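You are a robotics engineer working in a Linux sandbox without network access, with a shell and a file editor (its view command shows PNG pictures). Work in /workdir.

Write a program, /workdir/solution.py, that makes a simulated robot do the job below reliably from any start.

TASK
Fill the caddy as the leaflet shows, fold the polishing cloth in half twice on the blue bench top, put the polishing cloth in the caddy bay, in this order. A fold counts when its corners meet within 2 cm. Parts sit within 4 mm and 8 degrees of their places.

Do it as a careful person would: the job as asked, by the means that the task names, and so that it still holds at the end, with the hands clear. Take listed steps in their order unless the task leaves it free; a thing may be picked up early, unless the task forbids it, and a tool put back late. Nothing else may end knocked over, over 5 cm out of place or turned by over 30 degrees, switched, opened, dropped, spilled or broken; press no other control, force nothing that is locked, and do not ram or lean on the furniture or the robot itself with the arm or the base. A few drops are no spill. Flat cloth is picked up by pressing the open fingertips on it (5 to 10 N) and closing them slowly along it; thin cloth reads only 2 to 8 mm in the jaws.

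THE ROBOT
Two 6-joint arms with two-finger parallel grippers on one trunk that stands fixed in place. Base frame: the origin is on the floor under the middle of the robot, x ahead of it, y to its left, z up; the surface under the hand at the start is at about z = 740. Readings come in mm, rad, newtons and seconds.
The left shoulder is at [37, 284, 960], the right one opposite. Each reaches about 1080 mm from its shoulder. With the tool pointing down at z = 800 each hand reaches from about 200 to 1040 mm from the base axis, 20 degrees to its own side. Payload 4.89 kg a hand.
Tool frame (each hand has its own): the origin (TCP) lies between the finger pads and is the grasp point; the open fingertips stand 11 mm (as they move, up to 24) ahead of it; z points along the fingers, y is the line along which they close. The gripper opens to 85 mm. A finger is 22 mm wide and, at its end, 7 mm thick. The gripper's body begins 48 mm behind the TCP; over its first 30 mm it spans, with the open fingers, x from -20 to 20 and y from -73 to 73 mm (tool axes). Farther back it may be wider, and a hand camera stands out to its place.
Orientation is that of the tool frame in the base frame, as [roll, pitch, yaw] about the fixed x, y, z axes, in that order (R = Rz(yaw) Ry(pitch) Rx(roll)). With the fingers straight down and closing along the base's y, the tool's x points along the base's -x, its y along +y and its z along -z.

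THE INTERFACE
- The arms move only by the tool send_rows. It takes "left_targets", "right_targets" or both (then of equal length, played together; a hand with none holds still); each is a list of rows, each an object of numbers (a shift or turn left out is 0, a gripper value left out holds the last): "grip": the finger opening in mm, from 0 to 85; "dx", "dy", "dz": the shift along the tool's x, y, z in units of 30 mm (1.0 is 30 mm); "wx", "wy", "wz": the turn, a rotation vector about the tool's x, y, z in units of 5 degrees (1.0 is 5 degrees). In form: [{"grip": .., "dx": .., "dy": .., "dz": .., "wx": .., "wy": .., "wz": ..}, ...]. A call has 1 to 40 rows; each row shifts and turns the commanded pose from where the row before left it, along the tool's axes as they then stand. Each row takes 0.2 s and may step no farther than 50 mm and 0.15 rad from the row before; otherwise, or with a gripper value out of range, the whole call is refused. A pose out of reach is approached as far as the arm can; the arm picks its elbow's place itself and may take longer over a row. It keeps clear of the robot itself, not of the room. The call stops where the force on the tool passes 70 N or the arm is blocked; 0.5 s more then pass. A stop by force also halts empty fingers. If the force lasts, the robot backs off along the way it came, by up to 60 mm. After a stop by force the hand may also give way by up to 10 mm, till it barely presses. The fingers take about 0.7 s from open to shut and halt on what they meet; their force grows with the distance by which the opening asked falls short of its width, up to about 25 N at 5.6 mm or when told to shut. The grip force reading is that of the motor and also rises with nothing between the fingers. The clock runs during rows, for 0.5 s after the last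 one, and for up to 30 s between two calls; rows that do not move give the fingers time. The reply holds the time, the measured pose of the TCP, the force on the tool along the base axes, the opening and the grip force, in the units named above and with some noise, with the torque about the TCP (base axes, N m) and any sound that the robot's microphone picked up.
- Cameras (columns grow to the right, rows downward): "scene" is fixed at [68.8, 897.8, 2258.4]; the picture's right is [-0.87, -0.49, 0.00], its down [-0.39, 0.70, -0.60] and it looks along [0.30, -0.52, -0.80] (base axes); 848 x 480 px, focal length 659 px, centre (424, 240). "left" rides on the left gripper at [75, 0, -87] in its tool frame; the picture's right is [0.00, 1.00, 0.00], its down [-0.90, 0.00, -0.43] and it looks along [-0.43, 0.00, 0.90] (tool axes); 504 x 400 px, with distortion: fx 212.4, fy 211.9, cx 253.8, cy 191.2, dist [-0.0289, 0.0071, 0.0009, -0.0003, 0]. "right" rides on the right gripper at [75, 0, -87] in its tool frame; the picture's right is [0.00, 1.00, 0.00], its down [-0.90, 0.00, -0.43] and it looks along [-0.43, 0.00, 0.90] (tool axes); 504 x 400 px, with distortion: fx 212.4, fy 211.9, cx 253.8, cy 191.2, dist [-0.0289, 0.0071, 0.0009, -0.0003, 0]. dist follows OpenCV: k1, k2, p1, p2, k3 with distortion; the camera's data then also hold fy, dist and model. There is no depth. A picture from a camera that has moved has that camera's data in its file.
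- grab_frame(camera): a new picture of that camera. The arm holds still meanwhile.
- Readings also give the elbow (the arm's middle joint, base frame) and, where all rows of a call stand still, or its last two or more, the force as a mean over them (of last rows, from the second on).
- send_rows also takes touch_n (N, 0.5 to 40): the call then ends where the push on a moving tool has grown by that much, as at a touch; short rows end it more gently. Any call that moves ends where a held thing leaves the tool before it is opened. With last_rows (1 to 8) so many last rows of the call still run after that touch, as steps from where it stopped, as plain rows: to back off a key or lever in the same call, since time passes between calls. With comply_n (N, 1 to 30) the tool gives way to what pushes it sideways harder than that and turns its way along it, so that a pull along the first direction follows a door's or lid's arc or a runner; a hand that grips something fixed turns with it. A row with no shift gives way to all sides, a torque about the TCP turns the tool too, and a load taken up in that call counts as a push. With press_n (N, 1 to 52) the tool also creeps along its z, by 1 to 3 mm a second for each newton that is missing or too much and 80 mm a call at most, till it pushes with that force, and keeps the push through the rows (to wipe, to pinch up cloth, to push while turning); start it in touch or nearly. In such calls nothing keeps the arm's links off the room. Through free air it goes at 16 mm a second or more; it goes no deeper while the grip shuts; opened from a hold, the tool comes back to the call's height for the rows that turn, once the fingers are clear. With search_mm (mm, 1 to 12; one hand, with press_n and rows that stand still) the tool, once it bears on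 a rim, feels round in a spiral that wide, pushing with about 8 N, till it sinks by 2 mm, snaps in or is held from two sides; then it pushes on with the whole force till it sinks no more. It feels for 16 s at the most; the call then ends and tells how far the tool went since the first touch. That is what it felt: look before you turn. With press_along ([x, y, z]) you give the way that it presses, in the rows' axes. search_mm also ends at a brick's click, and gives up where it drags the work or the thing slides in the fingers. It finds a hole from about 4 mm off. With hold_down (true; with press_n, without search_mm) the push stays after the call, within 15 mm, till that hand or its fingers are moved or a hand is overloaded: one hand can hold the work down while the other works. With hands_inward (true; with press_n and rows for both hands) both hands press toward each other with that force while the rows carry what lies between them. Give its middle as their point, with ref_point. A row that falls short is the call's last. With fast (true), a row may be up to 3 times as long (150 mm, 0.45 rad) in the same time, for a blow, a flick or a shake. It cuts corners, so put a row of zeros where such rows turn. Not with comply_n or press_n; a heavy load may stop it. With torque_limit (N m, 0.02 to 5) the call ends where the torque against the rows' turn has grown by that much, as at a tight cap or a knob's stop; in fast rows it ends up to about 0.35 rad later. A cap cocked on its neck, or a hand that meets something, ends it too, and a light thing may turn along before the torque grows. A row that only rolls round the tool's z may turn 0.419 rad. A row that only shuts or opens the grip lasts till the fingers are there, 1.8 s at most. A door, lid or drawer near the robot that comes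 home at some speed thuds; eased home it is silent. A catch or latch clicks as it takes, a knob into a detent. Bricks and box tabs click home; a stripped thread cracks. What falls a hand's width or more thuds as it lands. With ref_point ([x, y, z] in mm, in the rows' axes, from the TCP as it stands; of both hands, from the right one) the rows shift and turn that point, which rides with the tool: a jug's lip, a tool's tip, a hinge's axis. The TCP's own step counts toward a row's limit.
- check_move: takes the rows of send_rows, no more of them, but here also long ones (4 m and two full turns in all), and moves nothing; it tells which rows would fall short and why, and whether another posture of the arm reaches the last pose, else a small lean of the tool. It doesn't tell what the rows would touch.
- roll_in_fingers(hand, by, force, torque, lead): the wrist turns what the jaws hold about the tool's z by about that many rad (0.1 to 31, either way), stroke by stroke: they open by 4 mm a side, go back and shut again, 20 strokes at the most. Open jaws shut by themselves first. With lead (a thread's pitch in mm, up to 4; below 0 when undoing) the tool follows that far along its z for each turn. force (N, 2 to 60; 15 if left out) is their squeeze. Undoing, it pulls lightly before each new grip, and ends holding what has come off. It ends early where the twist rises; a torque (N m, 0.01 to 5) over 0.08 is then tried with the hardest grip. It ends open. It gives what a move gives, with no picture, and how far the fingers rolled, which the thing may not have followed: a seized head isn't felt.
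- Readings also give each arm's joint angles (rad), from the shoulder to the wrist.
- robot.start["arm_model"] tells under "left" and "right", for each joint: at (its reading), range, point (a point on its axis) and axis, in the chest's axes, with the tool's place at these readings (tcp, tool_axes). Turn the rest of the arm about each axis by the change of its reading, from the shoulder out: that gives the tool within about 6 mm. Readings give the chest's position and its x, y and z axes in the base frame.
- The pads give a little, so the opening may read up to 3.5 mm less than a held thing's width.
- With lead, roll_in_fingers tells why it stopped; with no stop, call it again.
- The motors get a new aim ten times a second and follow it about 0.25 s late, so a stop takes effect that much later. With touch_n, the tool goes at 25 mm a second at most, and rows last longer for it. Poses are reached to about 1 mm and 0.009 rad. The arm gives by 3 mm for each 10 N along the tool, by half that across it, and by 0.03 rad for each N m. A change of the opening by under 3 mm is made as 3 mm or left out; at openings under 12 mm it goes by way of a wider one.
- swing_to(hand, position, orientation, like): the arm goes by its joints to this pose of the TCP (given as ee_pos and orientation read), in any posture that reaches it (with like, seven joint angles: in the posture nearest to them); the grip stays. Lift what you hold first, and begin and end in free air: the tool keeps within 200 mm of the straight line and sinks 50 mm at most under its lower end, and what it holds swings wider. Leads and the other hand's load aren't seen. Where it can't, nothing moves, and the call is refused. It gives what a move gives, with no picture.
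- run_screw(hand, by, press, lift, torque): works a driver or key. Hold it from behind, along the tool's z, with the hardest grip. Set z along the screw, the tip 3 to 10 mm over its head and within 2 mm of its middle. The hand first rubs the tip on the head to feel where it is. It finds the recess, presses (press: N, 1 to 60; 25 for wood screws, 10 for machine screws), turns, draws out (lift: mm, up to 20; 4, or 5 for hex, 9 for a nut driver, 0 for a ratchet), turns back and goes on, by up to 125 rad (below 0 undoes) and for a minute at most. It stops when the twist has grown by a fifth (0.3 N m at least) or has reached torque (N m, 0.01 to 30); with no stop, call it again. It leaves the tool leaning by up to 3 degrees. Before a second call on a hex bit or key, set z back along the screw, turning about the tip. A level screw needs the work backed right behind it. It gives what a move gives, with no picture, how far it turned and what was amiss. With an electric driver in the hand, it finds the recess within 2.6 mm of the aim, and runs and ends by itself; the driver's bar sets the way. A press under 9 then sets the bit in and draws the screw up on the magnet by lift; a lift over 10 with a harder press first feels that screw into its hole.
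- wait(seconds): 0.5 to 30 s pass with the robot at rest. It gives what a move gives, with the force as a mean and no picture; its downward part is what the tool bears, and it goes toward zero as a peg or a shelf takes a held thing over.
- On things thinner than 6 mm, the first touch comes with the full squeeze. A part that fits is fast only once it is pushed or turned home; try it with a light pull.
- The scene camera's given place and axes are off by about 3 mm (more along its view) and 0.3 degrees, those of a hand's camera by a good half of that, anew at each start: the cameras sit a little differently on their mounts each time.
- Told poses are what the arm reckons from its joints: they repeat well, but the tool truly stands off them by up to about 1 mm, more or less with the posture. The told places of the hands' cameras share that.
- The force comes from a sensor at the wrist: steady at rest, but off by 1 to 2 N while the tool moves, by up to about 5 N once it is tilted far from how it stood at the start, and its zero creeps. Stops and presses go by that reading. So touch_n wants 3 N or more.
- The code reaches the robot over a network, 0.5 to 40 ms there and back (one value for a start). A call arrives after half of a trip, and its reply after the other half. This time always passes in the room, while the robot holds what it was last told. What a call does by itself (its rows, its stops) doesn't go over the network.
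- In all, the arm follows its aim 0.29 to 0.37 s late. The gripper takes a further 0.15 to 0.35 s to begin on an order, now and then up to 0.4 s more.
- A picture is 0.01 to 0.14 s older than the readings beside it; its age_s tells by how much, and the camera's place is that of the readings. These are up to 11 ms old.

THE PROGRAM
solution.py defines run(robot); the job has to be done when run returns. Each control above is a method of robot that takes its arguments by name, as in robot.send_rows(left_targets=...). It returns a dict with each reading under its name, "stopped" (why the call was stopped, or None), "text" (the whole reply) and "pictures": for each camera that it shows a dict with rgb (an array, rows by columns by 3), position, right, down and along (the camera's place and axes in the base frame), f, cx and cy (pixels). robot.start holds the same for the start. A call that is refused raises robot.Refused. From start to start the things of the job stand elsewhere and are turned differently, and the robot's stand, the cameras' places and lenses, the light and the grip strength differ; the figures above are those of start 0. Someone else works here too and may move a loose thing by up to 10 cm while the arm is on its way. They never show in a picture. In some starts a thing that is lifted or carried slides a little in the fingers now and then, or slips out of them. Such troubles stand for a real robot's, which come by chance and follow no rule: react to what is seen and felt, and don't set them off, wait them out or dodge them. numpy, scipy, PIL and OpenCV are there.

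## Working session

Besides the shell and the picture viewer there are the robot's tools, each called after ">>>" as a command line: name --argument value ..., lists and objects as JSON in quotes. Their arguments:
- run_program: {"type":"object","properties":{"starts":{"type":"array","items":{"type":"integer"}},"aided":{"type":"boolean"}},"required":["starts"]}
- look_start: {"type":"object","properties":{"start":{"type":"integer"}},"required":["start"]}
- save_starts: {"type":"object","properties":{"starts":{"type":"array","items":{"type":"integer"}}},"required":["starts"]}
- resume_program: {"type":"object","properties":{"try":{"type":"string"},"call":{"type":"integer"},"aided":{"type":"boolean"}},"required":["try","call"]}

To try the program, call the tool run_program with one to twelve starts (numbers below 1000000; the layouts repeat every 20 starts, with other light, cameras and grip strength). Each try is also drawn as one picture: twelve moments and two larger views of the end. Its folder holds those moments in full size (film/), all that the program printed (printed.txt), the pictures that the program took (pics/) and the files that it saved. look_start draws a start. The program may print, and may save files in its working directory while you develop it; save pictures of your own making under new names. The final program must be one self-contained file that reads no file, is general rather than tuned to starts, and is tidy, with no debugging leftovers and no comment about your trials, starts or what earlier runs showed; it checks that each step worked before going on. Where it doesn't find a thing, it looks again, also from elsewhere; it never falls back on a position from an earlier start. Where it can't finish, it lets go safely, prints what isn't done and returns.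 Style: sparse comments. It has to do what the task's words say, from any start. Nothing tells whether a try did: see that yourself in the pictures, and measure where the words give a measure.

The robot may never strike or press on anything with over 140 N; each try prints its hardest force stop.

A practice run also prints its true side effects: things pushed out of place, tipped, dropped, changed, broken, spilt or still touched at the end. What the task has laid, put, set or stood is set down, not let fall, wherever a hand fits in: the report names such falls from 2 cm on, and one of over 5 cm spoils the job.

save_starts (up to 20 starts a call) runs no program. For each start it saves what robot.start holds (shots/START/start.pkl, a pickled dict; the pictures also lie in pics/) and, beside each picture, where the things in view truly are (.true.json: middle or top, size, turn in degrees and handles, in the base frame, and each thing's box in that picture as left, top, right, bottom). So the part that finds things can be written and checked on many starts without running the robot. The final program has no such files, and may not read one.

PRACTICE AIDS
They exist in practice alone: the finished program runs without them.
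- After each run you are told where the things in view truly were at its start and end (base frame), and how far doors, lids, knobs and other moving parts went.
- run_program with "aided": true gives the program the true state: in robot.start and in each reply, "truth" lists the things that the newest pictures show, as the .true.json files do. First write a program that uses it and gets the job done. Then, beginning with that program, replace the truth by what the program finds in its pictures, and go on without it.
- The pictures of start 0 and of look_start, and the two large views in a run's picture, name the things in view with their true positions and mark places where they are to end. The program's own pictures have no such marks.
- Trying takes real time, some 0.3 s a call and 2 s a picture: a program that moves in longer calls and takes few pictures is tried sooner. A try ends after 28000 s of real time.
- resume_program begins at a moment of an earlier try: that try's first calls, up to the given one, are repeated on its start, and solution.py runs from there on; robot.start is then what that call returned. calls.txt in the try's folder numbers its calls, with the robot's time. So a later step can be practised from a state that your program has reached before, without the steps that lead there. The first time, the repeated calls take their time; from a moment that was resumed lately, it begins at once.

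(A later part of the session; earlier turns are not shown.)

```bash
cd /workdir; python3 -c "
import pickle,json,numpy as np
for s in range(4,20):
    d=pickle.load(open(f'shots/{s}/start.pkl','rb'))
    t=json.load(open(f'shots/{s}/pics/000_scene.true.json'))['things']
    print('==',s,'L',np.int_(d['left_ee_pos']),'R',np.int_(d['right_ee_pos']),np.round([d['left_orientation'][2],d['right_orientation'][2]],1))
    o=''
    for x in t:
        n=x['name']
        if n=='polishing cloth': o+=' cloth'+str(np.array(x['corners'])[:,:2].astype(int).tolist())
        elif 'centre' in x: o+=' '+n.split()[-1]+str([int(v) for v in x['centre'][:2]])+(str(x['yaw']) if 'caddy' in n else '')+(str(x) if ' ' not in n else '')
        elif 'bench' in n: o+=' '+n[-3:]+str([int(v) for v in x['top']])+str(x['yaw'])
    print(o.replace(', ',','))
import cv2
ims=[]
for s,(x0,y0,x1,y1) in [(6,(240,0,500,160)),(17,(80,100,370,360)),(4,(30,70,360,360)),(9,(400,0,690,270))]:
    im=pickle.load(open(f'shots/{s}/start.pkl','rb'))['pictures']['scene']['rgb'][y0:y1,x0:x1,::-1]
    im=cv2.resize(im,None,fx=800/(x1-x0),fy=800/(x1-x0),interpolation=cv2.INTER_CUBIC)
    c=np.zeros((750,800,3),np.uint8); c[:im.shape[0],:800]=im[:750,:800]; ims.append(c)
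cv2.imwrite('v/leaf.png',np.vstack([np.hstack(ims[:2]),np.hstack(ims[2:])]))
"
```

```text
== 4 L [ 509  234 1032] R [ 544 -130 1041] [ 3.1 -3.1]
 caddy[506,-253]-87.0 bottle[737,-53] dauber[551,349] dauber[709,519] gauge[646,-95] cloth[[417,34],[723,-34],[793,269],[489,344]] top[670,100,740]90.0 leaflet[886,207]{'name': 'leaflet','centre': [886.0,207.0,873.0],'size': [420.0,193.0,265.0],'yaw': -91.0,'tilt': 0,'foot_top_z': [740.0,1005.0],'box': [45,84,350,360]}
== 5 L [ 539  156 1062] R [ 644 -304 1005] [-3.1 -3.1]
 caddy[507,-255]-118.0 bottle[736,-309] dauber[390,270] dauber[551,357] gauge[710,-169] cloth[[388,-23],[696,-85],[762,220],[454,288]] top[670,50,740]90.0 leaflet[901,-16]{'name': 'leaflet','centre': [901.0,-16.0,873.0],'size': [420.0,193.0,265.0],'yaw': -89.0,'tilt': 0,'foot_top_z': [740.0,1005.0],'box': [471,0,724,205]}
== 6 L [ 611  148 1022] R [ 690 -419 1068] [-3.1  3.1]
 caddy[447,-310]-89.0 bottle[712,-260] dauber[549,336] dauber[614,239] gauge[621,-276] cloth[[360,-55],[664,-133],[746,168],[442,253]] top[620,0,740]90.0 leaflet[851,86]{'name': 'leaflet','centre': [851.0,86.0,873.0],'size': [420.0,193.0,265.0],'yaw': -89.0,'tilt': 0,'foot_top_z': [740.0,1005.0],'box': [246,0,493,151]}
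== 7 L [ 656  316 1008] R [ 605 -242 1024] [ 3.1 -3.1]
 caddy[599,-231]-62.0 bottle[901,-98] dauber[763,364] dauber[840,361] gauge[797,-82] cloth[[454,58],[759,-14],[835,290],[528,367]] top[770,100,740]90.0 leaflet[987,161]{'name': 'leaflet','centre': [987.0,161.0,873.0],'size': [420.0,193.0,265.0],'yaw': -93.0,'tilt': 0,'foot_top_z': [740.0,1005.0],'box': [445,1,617,210]}
== 8 L [550 104 990] R [ 626 -337 1068] [-3.1  3.1]
 caddy[576,-442]-69.0 bottle[716,-252] dauber[700,315] dauber[559,281] gauge[565,-236] cloth[[343,-38],[638,-144],[748,149],[452,261]] top[670,0,740]90.0 leaflet[898,59]{'name': 'leaflet','centre': [898.0,59.0,873.0],'size': [420.0,193.0,265.0],'yaw': -88.0,'tilt': 0,'foot_top_z': [740.0,1005.0],'box': [48,59,349,334]}
== 9 L [673  94 990] R [ 645 -385 1052] [-3.1 -3.1]
 caddy[482,-293]-84.0 bottle[691,-334] dauber[458,276] dauber[711,218] gauge[718,-420] cloth[[417,-110],[724,-170],[790,135],[479,201]] top[670,-50,740]90.0 leaflet[874,-103]{'name': 'leaflet','centre': [874.0,-103.0,873.0],'size': [420.0,193.0,265.0],'yaw': -88.0,'tilt': 0,'foot_top_z': [740.0,1005.0],'box': [409,1,686,262]}
== 10 L [ 546  126 1000] R [ 519 -407  990] [-3.1 -3.1]
 caddy[582,-380]-29.0 bottle[780,-424] dauber[636,333] dauber[789,242] gauge[770,-254] cloth[[388,-63],[688,-158],[786,139],[486,239]] top[720,-50,740]90.0 leaflet[935,-33]{'name': 'leaflet','centre': [935.0,-33.0,873.0],'size': [420.0,193.0,265.0],'yaw': -95.0,'tilt': 0,'foot_top_z': [740.0,1005.0],'box': [218,122,368,299]}
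== 11 L [ 556   66 1042] R [ 640 -458 1077] [-3.1  3.1]
 caddy[559,-467]-4.0 bottle[749,-187] dauber[635,328] dauber[672,273] gauge[571,-276] cloth[[379,-88],[681,-172],[769,128],[467,218]] top[670,-50,740]90.0 leaflet[909,-50]{'name': 'leaflet','centre': [909.0,-50.0,873.0],'size': [420.0,193.0,265.0],'yaw': -90.0,'tilt': 0,'foot_top_z': [740.0,1005.0],'box': [199,107,381,329]}
== 12 L [ 508  234 1018] R [ 577 -203 1036] [ 3.1 -3.1]
 caddy[505,-255]-19.0 bottle[760,-222] dauber[748,405] dauber[432,440] gauge[693,-194] cloth[[351,296],[351,-22],[665,-20],[667,293]] top[620,50,740]90.0 leaflet[859,50]{'name': 'leaflet','centre': [859.0,50.0,873.0],'size': [420.0,193.0,265.0],'yaw': -90.0,'tilt': 0,'foot_top_z': [740.0,1005.0],'box': [248,82,387,264]}
== 13 L [ 627  189 1029] R [ 596 -429 1091] [-3.1  3.1]
 caddy[558,-399]39.0 bottle[814,-303] dauber[646,218] dauber[720,272] gauge[790,-239] cloth[[420,-101],[729,-157],[789,150],[479,212]] top[720,-50,740]90.0 leaflet[949,-46]{'name': 'leaflet','centre': [949.0,-46.0,873.0],'size': [420.0,193.0,265.0],'yaw': -92.0,'tilt': 0,'foot_top_z': [740.0,1005.0],'box': [201,105,408,265]}
== 14 L [ 584  132 1025] R [ 669 -426 1009] [-3.1  3.1]
 caddy[552,-279]4.0 bottle[737,-206] dauber[769,299] dauber[636,317] gauge[706,-339] cloth[[388,-73],[696,-135],[762,170],[454,238]] top[670,0,740]90.0 leaflet[889,-26]{'name': 'leaflet','centre': [889.0,-26.0,873.0],'size': [420.0,193.0,265.0],'yaw': -87.0,'tilt': 0,'foot_top_z': [740.0,1005.0],'box': [152,66,396,325]}
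== 15 L [ 553   89 1029] R [ 679 -409 1056] [-3.1 -3.1]
 caddy[553,-351]-168.0 bottle[747,-467] dauber[650,376] dauber[632,256] gauge[739,-238] cloth[[464,-109],[772,-174],[840,131],[532,201]] top[720,-50,740]90.0
== 16 L [ 578  246 1053] R [ 643 -374 1089] [-3.1 -3.1]
 caddy[561,-356]-3.0 bottle[503,-106] dauber[612,392] dauber[503,393] gauge[758,-284] cloth[[389,-15],[698,-67],[754,241],[443,298]] top[670,50,740]90.0 leaflet[900,88]{'name': 'leaflet','centre': [900.0,88.0,873.0],'size': [420.0,193.0,265.0],'yaw': -91.0,'tilt': 0,'foot_top_z': [740.0,1005.0],'box': [203,121,362,311]}
== 17 L [ 544  133 1016] R [ 590 -331 1008] [-3.1 -3.1]
 caddy[449,-342]-79.0 bottle[678,-411] dauber[630,234] dauber[702,299] gauge[697,-191] cloth[[338,-123],[646,-185],[712,121],[403,188]] top[620,-50,740]90.0 leaflet[844,-66]{'name': 'leaflet','centre': [844.0,-66.0,873.0],'size': [420.0,193.0,265.0],'yaw': -93.0,'tilt': 0,'foot_top_z': [740.0,1005.0],'box': [87,104,355,353]}
== 18 L [ 553  215 1055] R [ 681 -372 1080] [-3.1 -3.1]
 caddy[505,-315]-84.0 bottle[834,-279] dauber[590,316] dauber[669,411] gauge[723,-240] cloth[[374,-86],[681,-156],[754,148],[447,224]] top[670,0,740]90.0 leaflet[889,101]{'name': 'leaflet','centre': [889.0,101.0,873.0],'size': [420.0,193.0,265.0],'yaw': -87.0,'tilt': 0,'foot_top_z': [740.0,1005.0],'box': [58,99,332,361]}
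== 19 L [ 602  253 1026] R [ 541 -144 1026] [-3.1  3.1]
 caddy[564,-167]-99.0 bottle[844,-149] dauber[785,316] dauber[568,418] gauge[760,-97] cloth[[379,22],[686,-42],[754,263],[446,333]] top[720,100,740]90.0 leaflet[953,109]{'name': 'leaflet','centre': [953.0,109.0,873.0],'size': [420.0,193.0,265.0],'yaw': -91.0,'tilt': 0,'foot_top_z': [740.0,1005.0],'box': [100,43,391,291]}
```

View /workdir/v/leaf.png

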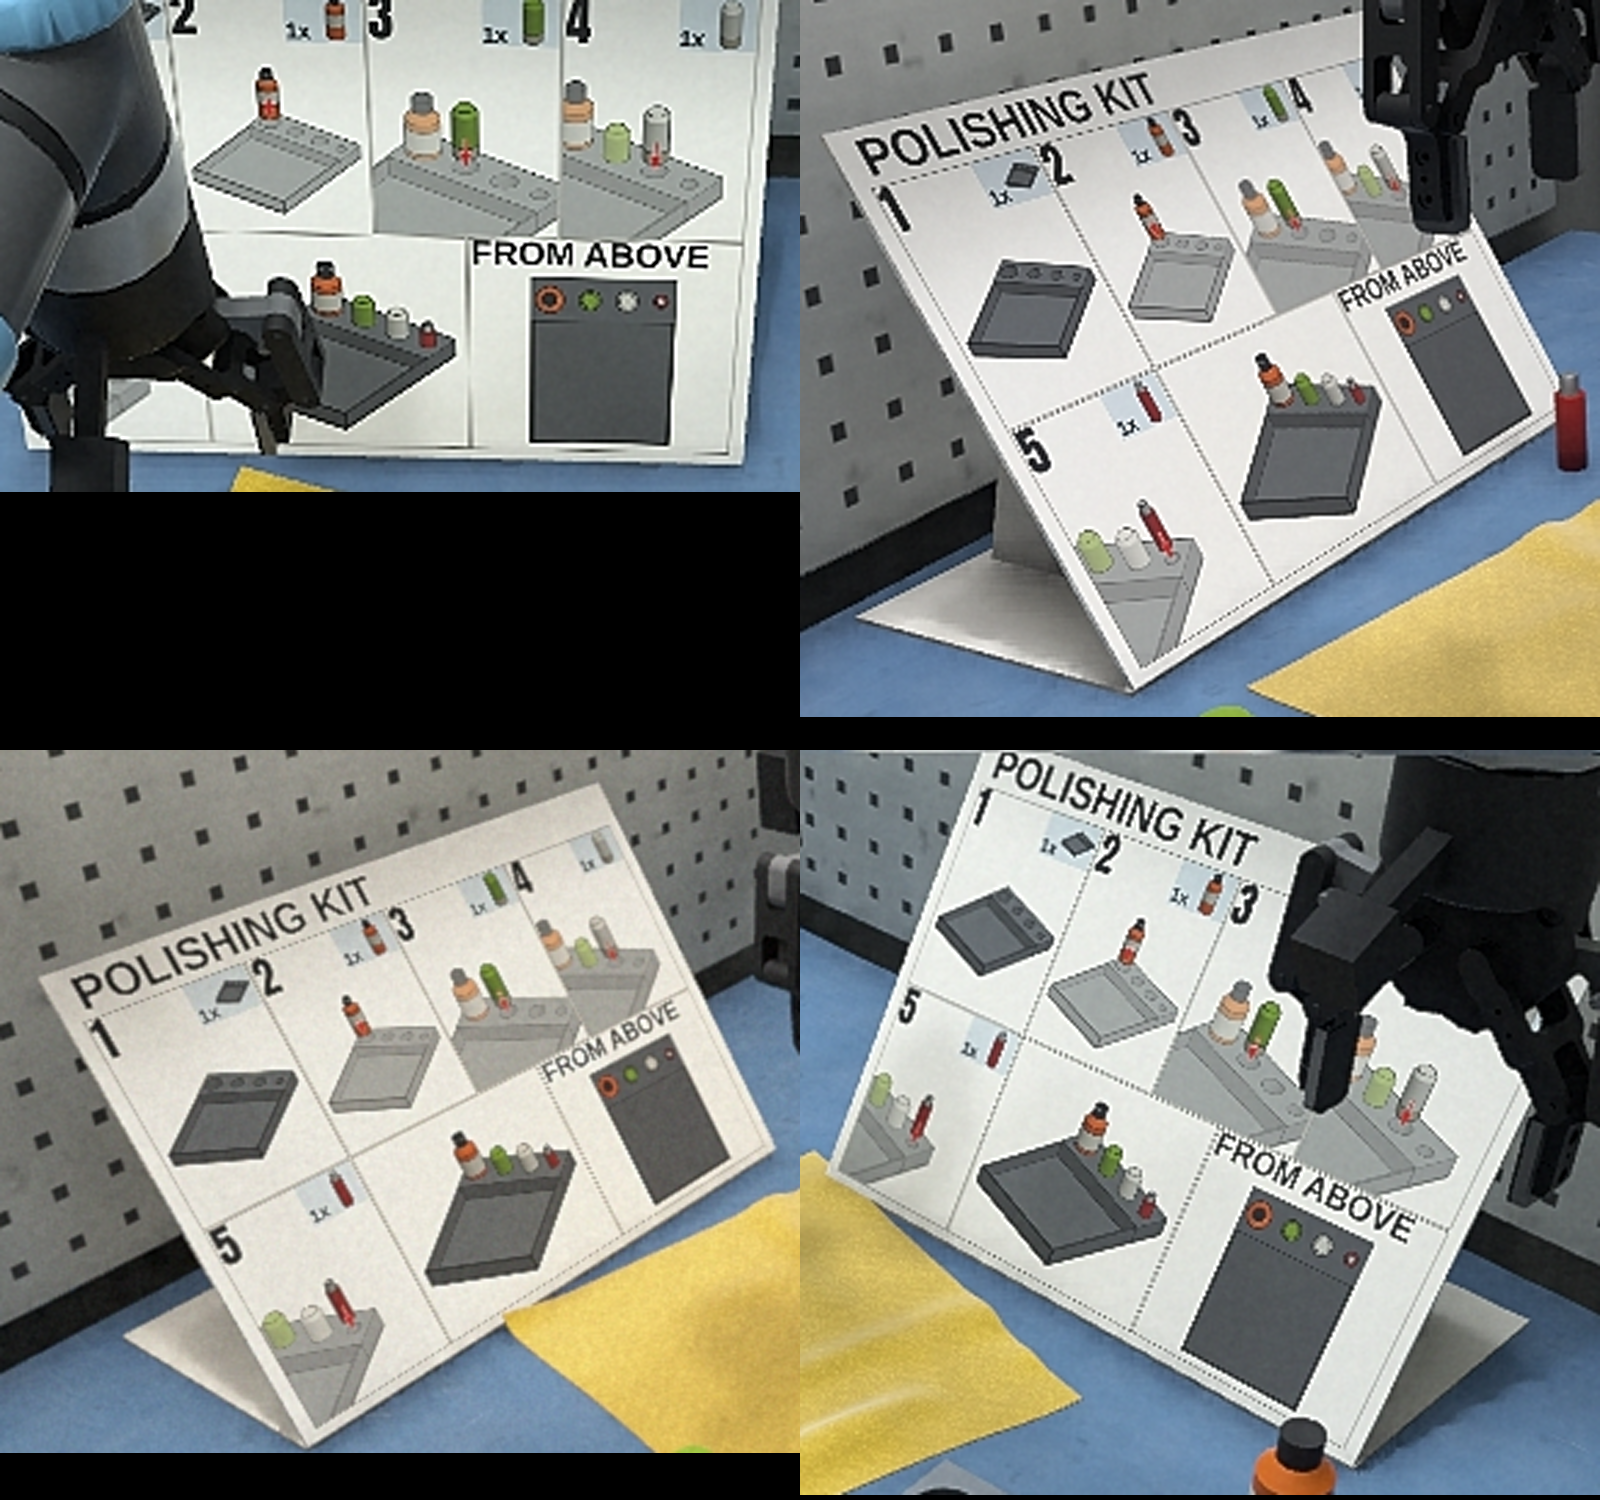

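```bash
cd /workdir; mkdir -p dev
cat > dev/base.py <<'EOF'
import time, pickle
import numpy as np
import cv2
from scipy.spatial.transform import Rotation as Rot

HANDS = ("left", "right")
DOWN = np.diag([-1.0, 1.0, -1.0])
UP = np.array([0.0, 0.0, 1.0])


def unit(v):
    v = np.asarray(v, float)
    return v / np.linalg.norm(v)

def at(xy, z):
    return np.array([xy[0], xy[1], z], float)

def turn(axis, angle):
    return Rot.from_rotvec(unit(axis) * angle).as_matrix()

def down(yaw=0.0):
    return turn(UP, yaw) @ DOWN

def heading(v):
    return float(np.arctan2(v[1], v[0]))

def wrap(a, period=2*np.pi):
    return (a + period / 2) % period - period / 2


class Arms:
    def __init__(self, robot):
        self.robot = robot
        self.last = robot.start
        self.n = 0

    def pose(self, hand):
        return (np.array(self.last[hand + "_ee_pos"], float),
                Rot.from_euler("xyz", self.last[hand + "_orientation"]).as_matrix())

    def force(self, hand):
        return np.array(self.last[hand + "_force"], float)

    def opening(self, hand):
        return self.last[hand + "_opening"]

    def send(self, rows, **kw):
        self.last = self.robot.send_rows(**{h + "_targets": r for h, r in rows.items()}, **kw)
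        if self.last["stopped"]:
            print("   stopped:", self.last["stopped"])
        return self.last["stopped"]

    def rows(self, paths, step, spin=0.14):
        now = {h: self.pose(h) for h in paths}
        rows = {h: [] for h in paths}
        for k in range(max(len(p) for p in paths.values())):
            goal = {h: p[min(k, len(p) - 1)] for h, p in paths.items()}
            spins = {h: Rot.from_matrix(now[h][1].T @ goal[h][1]).as_rotvec() for h in paths}
            n = max(max(np.linalg.norm(goal[h][0] - now[h][0]) / step, np.linalg.norm(spins[h]) / spin) for h in paths)
            n = max(1, int(np.ceil(n - 1e-6)))
            for h in paths:
                p, R = now[h]
                for i in range(n):
                    d = R.T @ (goal[h][0] - p) / n / 30
                    w = np.degrees(spins[h]) / n / 5
                    row = dict(zip(("dx", "dy", "dz", "wx", "wy", "wz"), map(float, (*d, *w))))
                    if len(goal[h]) > 2:
                        row["grip"] = float(goal[h][2])
                    rows[h].append(row)
                    R = R @ Rot.from_rotvec(spins[h] / n).as_matrix()
                now[h] = goal[h][:2]
        return rows

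    def go(self, paths, step=45, **kw):
        rows = self.rows(paths, step)
        n = len(next(iter(rows.values())))
        for i in range(0, n, 40):
            stop = self.send({h: r[i:i + 40] for h, r in rows.items()}, **kw)
            if stop:
                return stop

    def move(self, hand, *path, **kw):
        return self.go({hand: list(path)}, **kw)

    def grip(self, hands, width):
        self.send({h: [{"grip": float(width)}] for h in hands})

    def snap(self, cam, tag=""):
        r = self.robot.grab_frame(camera=cam)
        self.n += 1
        pickle.dump(r, open(f"snap{self.n:02d}_{cam}{tag}.pkl", "wb"))
        self.truth = r.get("truth")
        return r

    def say(self, tag, hands=HANDS):
        print(f"[{self.last['time']:.1f}] {tag}", *[f"| {h[0]} {self.last[h+'_ee_pos']} F{self.last[h+'_force']} o{self.last[h+'_opening']} g{self.last[h+'_grip_force']}" for h in hands])


def things(r, name):
    t = r["truth"]
    if isinstance(t, dict): t = t["things"]
    return [x for x in t if x["name"] == name]

EOF
cat > dev/exp1.py <<'EOF'
def run(robot):
    A = Arms(robot)
    print(robot.start["truth"])
    t0 = time.time()
    c = np.array(things(robot.start, "polishing cloth")[0]["corners"])[:, :2]
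    m = c.mean(0)
    get = lambda sx, sy: c[np.argmax((c - m) @ [sx, sy])]
    NL, NR, FL, FR = get(-1, 1), get(-1, -1), get(1, 1), get(1, -1)
    u = unit(FL + FR - NL - NR); v = np.array([-u[1], u[0]])
    yaw = heading(u)
    # near corners, closing along the edge
    P = {"left": NL + 16 * u - 30 * v, "right": NR + 16 * u + 30 * v}
    R = down(yaw)
    A.go({h: [(at(P[h], 860), R, 40), (at(P[h], 775), R, 40)] for h in HANDS})
    print(A.last["text"], list(A.last["pictures"]), time.time() - t0)
    for h in HANDS:
        A.move(h, (at(P[h], 750), R), step=3, touch_n=4)
        A.say("touch")
    print(A.last["text"])
    A.send({h: [{}] * 3 for h in HANDS}); A.say("still")
    A.snap("left"); A.snap("scene")
    A.send({h: [{}] * 3 + [{"grip": float(g)} for g in np.linspace(36, 0, 10)] + [{}] * 3 for h in HANDS}, press_n=7)
    A.say("pinched"); print(A.last["text"], time.time() - t0)
    A.snap("left"); A.snap("right")
    A.go({h: [(at(P[h] + 20 * u, 820), R)] for h in HANDS}, step=15)
    A.say("lifted")
    A.snap("left"); A.snap("right"); r = A.snap("scene")
    print(things(r, "polishing cloth"))
    L = 315 - 32
    path = lambda h: [(at(P[h] + u * L * (1 - np.cos(a)) / 2, 770 + 110 * np.sin(a)), R) for a in np.linspace(0.7, np.pi, 10)]
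    A.go({h: path(h) for h in HANDS}, step=20)
    A.say("over")
    A.snap("left"); A.snap("right"); r = A.snap("scene")
    print(things(r, "polishing cloth"))
    A.grip(HANDS, 40)
    A.go({h: [(A.pose(h)[0] + [0, 0, 60], R), (A.pose(h)[0] + [-50, 100 if h == "left" else -100, 250], R)] for h in HANDS})
    A.snap("left"); r = A.snap("scene")
    print(things(r, "polishing cloth"), time.time() - t0)
EOF
cat dev/base.py dev/exp1.py > solution.py
```

```text
(no output)
```

>>> run_program --starts '[6]' --aided true

```text
start 6: the program ran to its end; ended at 28 s after 21 calls; force stops 0; side effects: none; picture: runs/002_start6/film.png
truly, at the start (base frame, mm): grey caddy middle [447.0, -310.0, 755.0], turned -89.0 degrees; polish bottle middle [712.0, -260.0, 789.0], turned 13.0 degrees; felt dauber middle [549.0, 336.0, 772.0], turned 166.0 degrees; felt dauber middle [614.0, 239.0, 772.0], turned -87.0 degrees; hole gauge middle [621.0, -276.0, 771.0], turned -91.0 degrees; polishing cloth middle [553.0, 57.0, 741.0], its own corners [[442.0, 253.0, 741.0], [360.0, -55.0, 741.0], [664.0, -133.0, 741.0], [746.0, 168.0, 742.0]], 99% lying open; blue bench top top [620.0, 0.0, 740.0], turned 90.0 degrees; caddy bay top [414.0, -311.0, 744.0], turned 91.0 degrees; leaflet middle [851.0, 86.0, 873.0], turned -89.0 degrees
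truly, at the end (base frame, mm): grey caddy middle [447.0, -310.0, 755.0], turned -89.0 degrees; polish bottle middle [712.0, -260.0, 789.0], turned 13.0 degrees; felt dauber middle [549.0, 336.0, 772.0], turned 166.0 degrees; felt dauber middle [614.0, 239.0, 772.0], turned -87.0 degrees; hole gauge middle [621.0, -276.0, 771.0], turned -91.0 degrees; polishing cloth middle [635.0, 74.0, 748.0], its own corners [[710.0, 172.0, 745.0], [486.0, 136.0, 742.0], [632.0, -126.0, 741.0], [755.0, 164.0, 741.0]], 53% lying open; blue bench top top [620.0, 0.0, 740.0], turned 90.0 degrees; caddy bay top [414.0, -311.0, 744.0], turned 91.0 degrees; leaflet middle [851.0, 86.0, 873.0], turned -89.0 degrees
as the tool got
[8.5] still | l [449.2, 220.1, 764.3] F[-1.0, 0.1, 0.7] o39.9 g0.2 | r [383.1, -30.4, 764.2] F[0.3, 0.3, 1.1] o39.9 g0.0
[17.9] pinched | l [448.8, 219.1, 765.6] F[-0.3, -2.3, 3.3] o3.1 g5.0 | r [383.7, -29.8, 765.3] F[0.4, 2.3, 6.6] o0.7 g0.3
time: 17.9
left_ee_pos: [448.8, 219.1, 765.6]
left_orientation: [-3.142, 0.004, 2.878]
left_force: [-0.3, -2.3, 3.3]
left_mean force: [-1.89, -2.29, 7.16]
left_wrist_torque: [-0.07, 0.04, 0.02]
left_opening: 3.1
left_grip_force: 5.0
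left_joint angles: [0.164, 0.346, 0.0, 2.34, 2.69, 1.569, -0.099]
left_elbow: [201.0, 389.0, 1360.1]
right_ee_pos: [383.7, -29.8, 765.3]
right_orientation: [3.137, 0.0, 2.882]
right_force: [0.4, 2.3, 6.6]
right_mean force: [0.46, 2.2, 6.51]
right_wrist_torque: [-0.03, -0.06, -0.01]
right_opening: 0.7
right_grip_force: 0.3
right_joint angles: [0.609, 0.452, 0.0, 2.147, 2.602, 1.567, 0.869]
right_elbow: [208.0, -308.1, 1341.9]
left joints allow a turn about the tool's z of: [2.967, -3.142]
right joints allow a turn about the tool's z of: [2.094, -3.84]
chest position: [-0.2, -0.0, 960.0]
chest axes: [[1.0, 0.0, 0.0002], [0.0, 1.0, 0.0001], [-0.0002, -0.0001, 1.0]] 23.586703777313232
   stopped: stopped in row 3 (right hand): the held thing left the tool; the commanded pose is now the measured one
[19.3] lifted | l [463.1, 217.2, 800.3] F[-1.9, 0.1, -0.5] o2.8 g4.3 | r [396.4, -34.2, 799.9] F[-0.4, 0.2, -0.5] o0.3 g0.1
[{'name': 'polishing cloth', 'centre': [552.0, 68.0, 745.0], 'corners': [[355.0, -25.0, 742.0], [654.0, -130.0, 741.0], [746.0, 174.0, 742.0], [450.0, 228.0, 762.0]], 'top_z': 791.0, 'own_corners': [[450.0, 228.0, 762.0], [355.0, -25.0, 742.0], [654.0, -130.0, 741.0], [746.0, 174.0, 742.0]], 'lies_open': 0.95}]
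[24.3] over | l [723.4, 146.3, 770.2] F[-1.2, 1.1, 0.9] o2.8 g4.4 | r [656.9, -103.5, 770.2] F[-0.1, 0.1, 0.5] o0.3 g0.0
[{'name': 'polishing cloth', 'centre': [636.0, 74.0, 748.0], 'corners': [[501.0, 27.0, 741.0], [632.0, -126.0, 741.0], [755.0, 164.0, 741.0], [486.0, 135.0, 742.0]], 'top_z': 782.0, 'own_corners': [[712.0, 165.0, 745.0], [486.0, 135.0, 742.0], [632.0, -126.0, 741.0], [755.0, 164.0, 741.0]], 'lies_open': 0.53}]
[{'name': 'polishing cloth', 'centre': [635.0, 74.0, 748.0], 'corners': [[501.0, 27.0, 741.0], [632.0, -126.0, 741.0], [755.0, 164.0, 741.0], [486.0, 136.0, 742.0]], 'top_z': 784.0, 'own_corners': [[710.0, 172.0, 745.0], [486.0, 136.0, 742.0], [632.0, -126.0, 741.0], [755.0, 164.0, 741.0]], 'lies_open': 0.53}] 45.304417848587036
```

```bash
cd /workdir; ls runs/002_start6 runs/002_start6/*/; cat runs/002_start6/calls.txt; grep -n -E "touch|stopped|^chest axes" runs/002_start6/printed.txt | cut -c1-300
```

```text
runs/002_start6:
calls.txt
film
film.png
pics
printed.txt
snap01_left.pkl
snap02_scene.pkl
snap03_left.pkl
snap04_right.pkl
snap05_left.pkl
snap06_right.pkl
snap07_scene.pkl
snap08_left.pkl
snap09_right.pkl
snap10_scene.pkl
snap11_left.pkl
snap12_scene.pkl
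solution.py

runs/002_start6/film/:
00_0s.png
01_5s.png
02_5s.png
03_9s.png
04_18s.png
05_18s.png
06_19s.png
07_19s.png
08_24s.png
09_28s.png
10_28s.png
11_28s.png

runs/002_start6/pics/:
000_left.json
000_left.png
000_right.json
000_right.png
000_scene.json
000_scene.png
006_left.json
006_left.png
007_scene.json
007_scene.png
010_left.json
010_left.png
011_right.json
011_right.png
013_left.json
013_left.png
014_right.json
014_right.png
015_scene.json
015_scene.png
017_left.json
017_left.png
018_right.json
018_right.png
019_scene.json
019_scene.png
022_left.json
022_left.png
023_scene.json
023_scene.png
1 3.6 s send_rows
2 5.4 s send_rows
3 7.2 s send_rows
4 8.5 s send_rows
5 8.6 s grab_frame
6 8.6 s grab_frame
7 17.9 s send_rows
8 17.9 s grab_frame
9 17.9 s grab_frame
10 19.3 s send_rows
11 19.4 s grab_frame
12 19.4 s grab_frame
13 19.4 s grab_frame
14 24.3 s send_rows
15 24.4 s grab_frame
16 24.4 s grab_frame
17 24.4 s grab_frame
18 25.9 s send_rows
19 28.0 s send_rows
20 28.1 s grab_frame
21 28.1 s grab_frame
22:chest axes: [[1.0, 0.0, -0.0002], [0.0, 1.0, 0.0], [0.0002, 0.0, 1.0]] [] 1.5226545333862305
23:   stopped: stopped in row 6 (left hand): the force on the tool changed by as much as was asked; the commanded pose now lies on the row's line, as far along as the tool got
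24:[5.4] touch | l [449.2, 220.1, 764.1] F[-1.0, 0.3, 1.8] o39.9 g0.5 | r [383.2, -30.4, 774.6] F[0.3, 0.4, 0.2] o39.9 g0.0
25:   stopped: stopped in row 7 (right hand): the force on the tool changed by as much as was asked; the commanded pose now lies on the row's line, as far along as the tool got
26:[7.2] touch | l [449.2, 220.1, 764.3] F[-0.7, 0.1, 0.9] o39.9 g0.2 | r [383.1, -30.4, 764.1] F[-0.3, 0.2, 1.2] o39.9 g0.1
46:chest axes: [[1.0, 0.0, 0.0], [0.0, 1.0, 0.0], [0.0, 0.0, 1.0]]
47:stopped in row 7 (right hand): the force on the tool changed by as much as was asked; the commanded pose now lies on the row's line, as far along as the tool got
72:chest axes: [[1.0, 0.0, 0.0002], [0.0, 1.0, 0.0001], [-0.0002, -0.0001, 1.0]] 23.586703777313232
73:   stopped: stopped in row 3 (right hand): the held thing left the tool; the commanded pose is now the measured one
```

View /workdir/runs/002_start6/film.png

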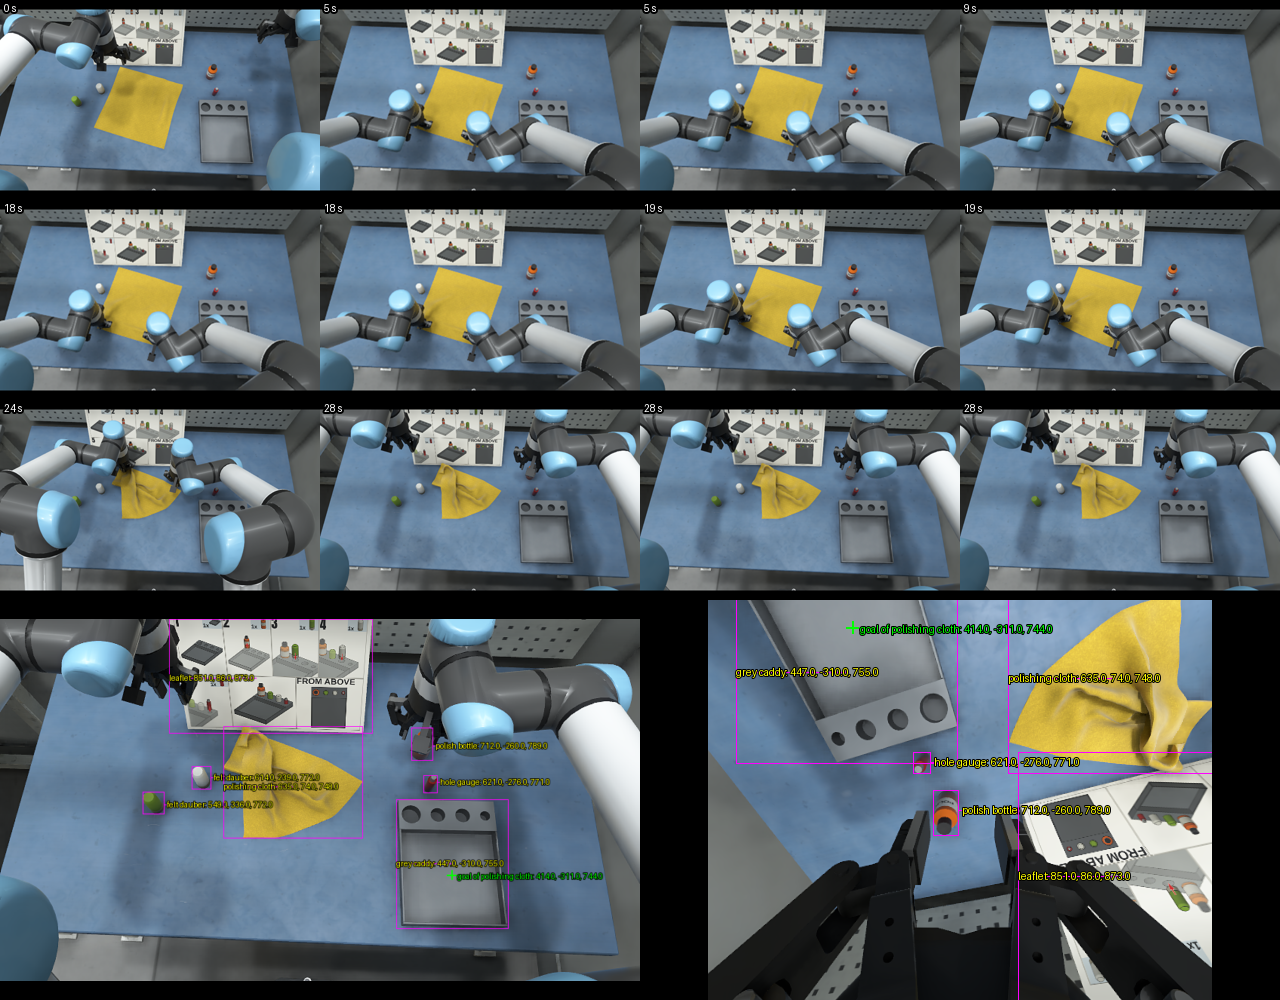

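```bash
cd /workdir; cat > dev/sheet.py <<'EOF'
import sys,glob,cv2,numpy as np,os
# sheet.py run cols width pattern...
run=sorted(glob.glob(f'/workdir/runs/{sys.argv[1]}*'))[-1]; cols=int(sys.argv[2]); W=int(sys.argv[3])
fs=[]
for p in sys.argv[4:]: fs+=sorted(glob.glob(f'{run}/pics/{p}*.png')) or sorted(glob.glob(f'{run}/{p}*.png'))
fs=[f for f in fs if '/000_' not in f]
H=int(W*400/504); ims=[]
for f in fs:
    im=cv2.imread(f); s=min(W/im.shape[1],H/im.shape[0]); im=cv2.resize(im,None,fx=s,fy=s,interpolation=cv2.INTER_AREA)
    c=np.zeros((H,W,3),np.uint8); c[:im.shape[0],:im.shape[1]]=im[:H,:W]
    cv2.putText(c,os.path.basename(f)[:-4],(4,14),0,0.5,(0,0,255),1); ims.append(c)
while len(ims)%cols: ims.append(ims[0]*0)
cv2.imwrite('/workdir/v/s.png',np.vstack([np.hstack(ims[i:i+cols]) for i in range(0,len(ims),cols)]))
print(run,len(fs))
EOF
python3 dev/sheet.py 002 4 400 '*left' '*right'
```

```text
/workdir/runs/002_start6 8
```

View /workdir/v/s.png

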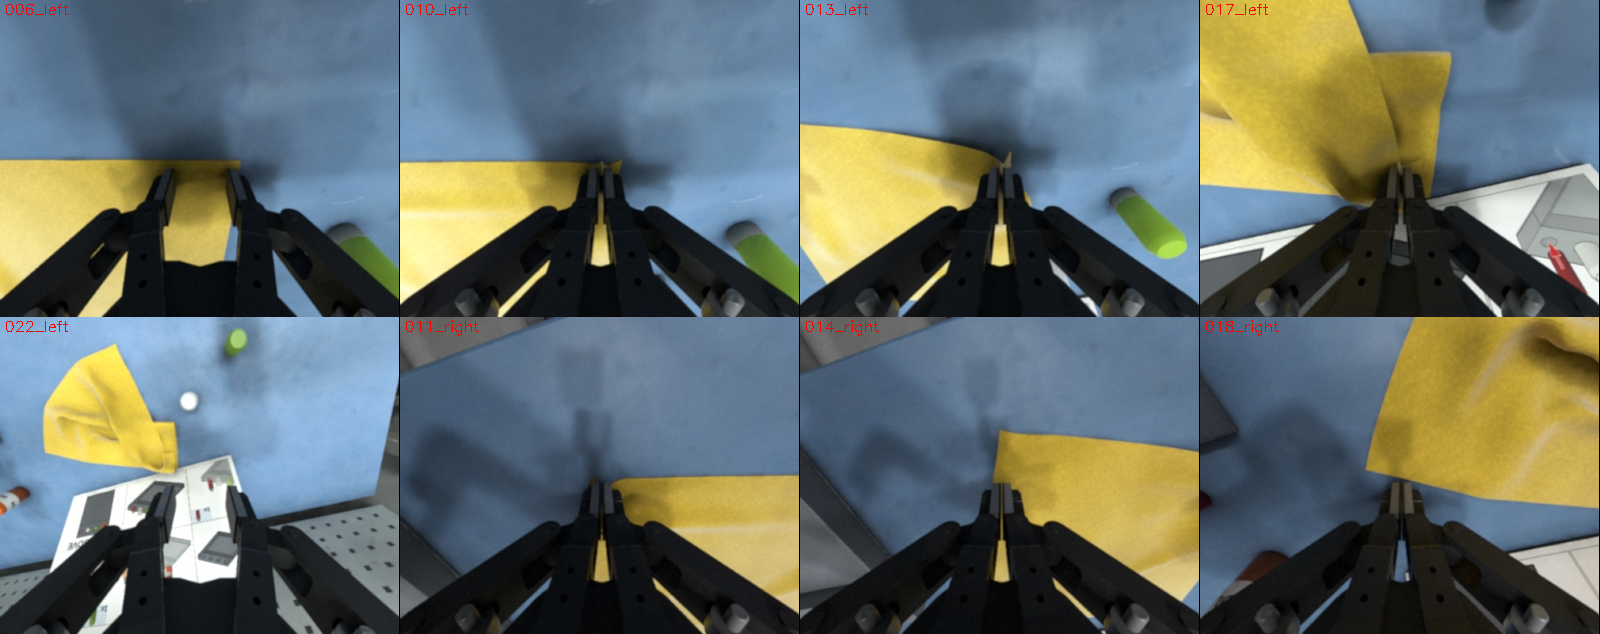

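```bash
cd /workdir; cat >> dev/base.py <<'EOF'
LAYOUT = {621:0,595:1,754:2,636:3,506:4,507:5,447:6,599:7,576:8,482:9,582:10,559:11,558:13,552:14,553:15,561:16,449:17,564:19}
def layout(robot):
    c = things(robot.start, "grey caddy")[0]["centre"]
    if int(c[0]) == 505: return 12 if c[1] > -280 else 18
    return LAYOUT[int(c[0])]

def cloth(A):
    return things(A.last, "polishing cloth")[0]

def tip(w):
    return float(np.interp(w, [0, 20, 40, 55, 70, 85], [24.3, 24, 22.5, 20.3, 16.6, 11]))

def pinch(A, h, xy, R, w, slide=(0, 0), press=7, z0=742, n=5):
    A.move(h, (at(xy, 850), R, w), (at(xy, z0 + tip(w) + 8), R, w))
    A.move(h, (at(xy, 745), R), step=3, touch_n=3)
    zt = A.pose(h)[0][2]
    d = R.T @ at(slide, 0) / 30 / n
    A.send({h: [{}] + [{"grip": float(g), "dx": d[0], "dy": d[1], "dz": d[2]} for g in np.linspace(w, 0, n + 1)[1:]] + [{}] * 3}, press_n=press)
    A.say(f"pinched, touch z {zt}", [h])

EOF
cat > dev/exp2.py <<'EOF'
def run(robot):
    A = Arms(robot)
    t0 = time.time()
    V = {14: 0, 19: 1, 12: 2, 10: 3}[layout(robot)]
    print("variant", V, time.strftime("%X"))
    own = np.array(cloth(A)["own_corners"])[:, :2]
    m = own.mean(0)
    idx = [int(np.argmax((own - m) @ s)) for s in ([-1, 1], [-1, -1], [1, 1], [1, -1])]
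    NL, NR, FL, FR = own[idx]
    u = unit(FL + FR - NL - NR); v = np.array([-u[1], u[0]])
    def show(tag):
        c = cloth(A); o = np.array(c["own_corners"])[idx]
        print(tag, [[int(round((p[:2] - m) @ u)), int(round((p[:2] - m) @ v)), int(p[2])] for p in o], c["top_z"], c["lies_open"])
    show("start")
    yaw = heading(u)
    P, Rs, ins = {}, {}, {}
    for h, C, s in (("left", FL, 1), ("right", FR, -1)):
        w = 50
        if V == 0: iu, iv, y, inw = 16, 35, yaw, -s * v
        if V == 1: iu, iv, y, inw = 34, 18, yaw - s * np.pi / 2, -u
        if V == 2: iu, iv, y, inw = 15, 18, yaw - s * np.pi / 2, -u
        if V == 3: iu, iv, y, inw = 30, 30, yaw - s * np.pi / 4, unit(-u - s * v)
        Rs[h] = down(y)
        pinch(A, h, C - iu * u - s * iv * v, Rs[h], w, slide=inw * (w / 2 - 2), n=10)
        P[h] = A.pose(h)[0][:2]
        show("pinched")
    A.snap("left")
    L = {h: 2 * ((P[h] - m) @ u) for h in HANDS}
    path = lambda h, a0, a1: [(at(P[h] - u * L[h] * (1 - np.cos(a)) / 2, 770 + 0.42 * L[h] * np.sin(a)), Rs[h]) for a in np.linspace(a0, a1, 6)]
    A.go({h: path(h, 0.25, np.pi / 2) for h in HANDS}, step=20)
    A.say("top"); show("top"); A.snap("left"); A.snap("scene")
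    A.go({h: path(h, np.pi / 2 + 0.25, np.pi) for h in HANDS}, step=20)
    A.say("over"); show("over"); A.snap("left")
    A.grip(HANDS, 40)
    show("opened")
    A.go({h: [(A.pose(h)[0] + [0, 0, 60], Rs[h]), (A.pose(h)[0] + [50, 0 if h == "left" else -100, 150], down(yaw))] for h in HANDS})
    A.snap("left"); A.snap("scene")
    show("end"); print(time.time() - t0)
EOF
sed -i 's/print("   stopped:", self.last\["stopped"\])/"as was asked" in self.last["stopped"] or print("   stopped:", self.last["stopped"][:110])/' dev/base.py
cat dev/base.py dev/exp2.py > solution.py
```

```text
(no output)
```

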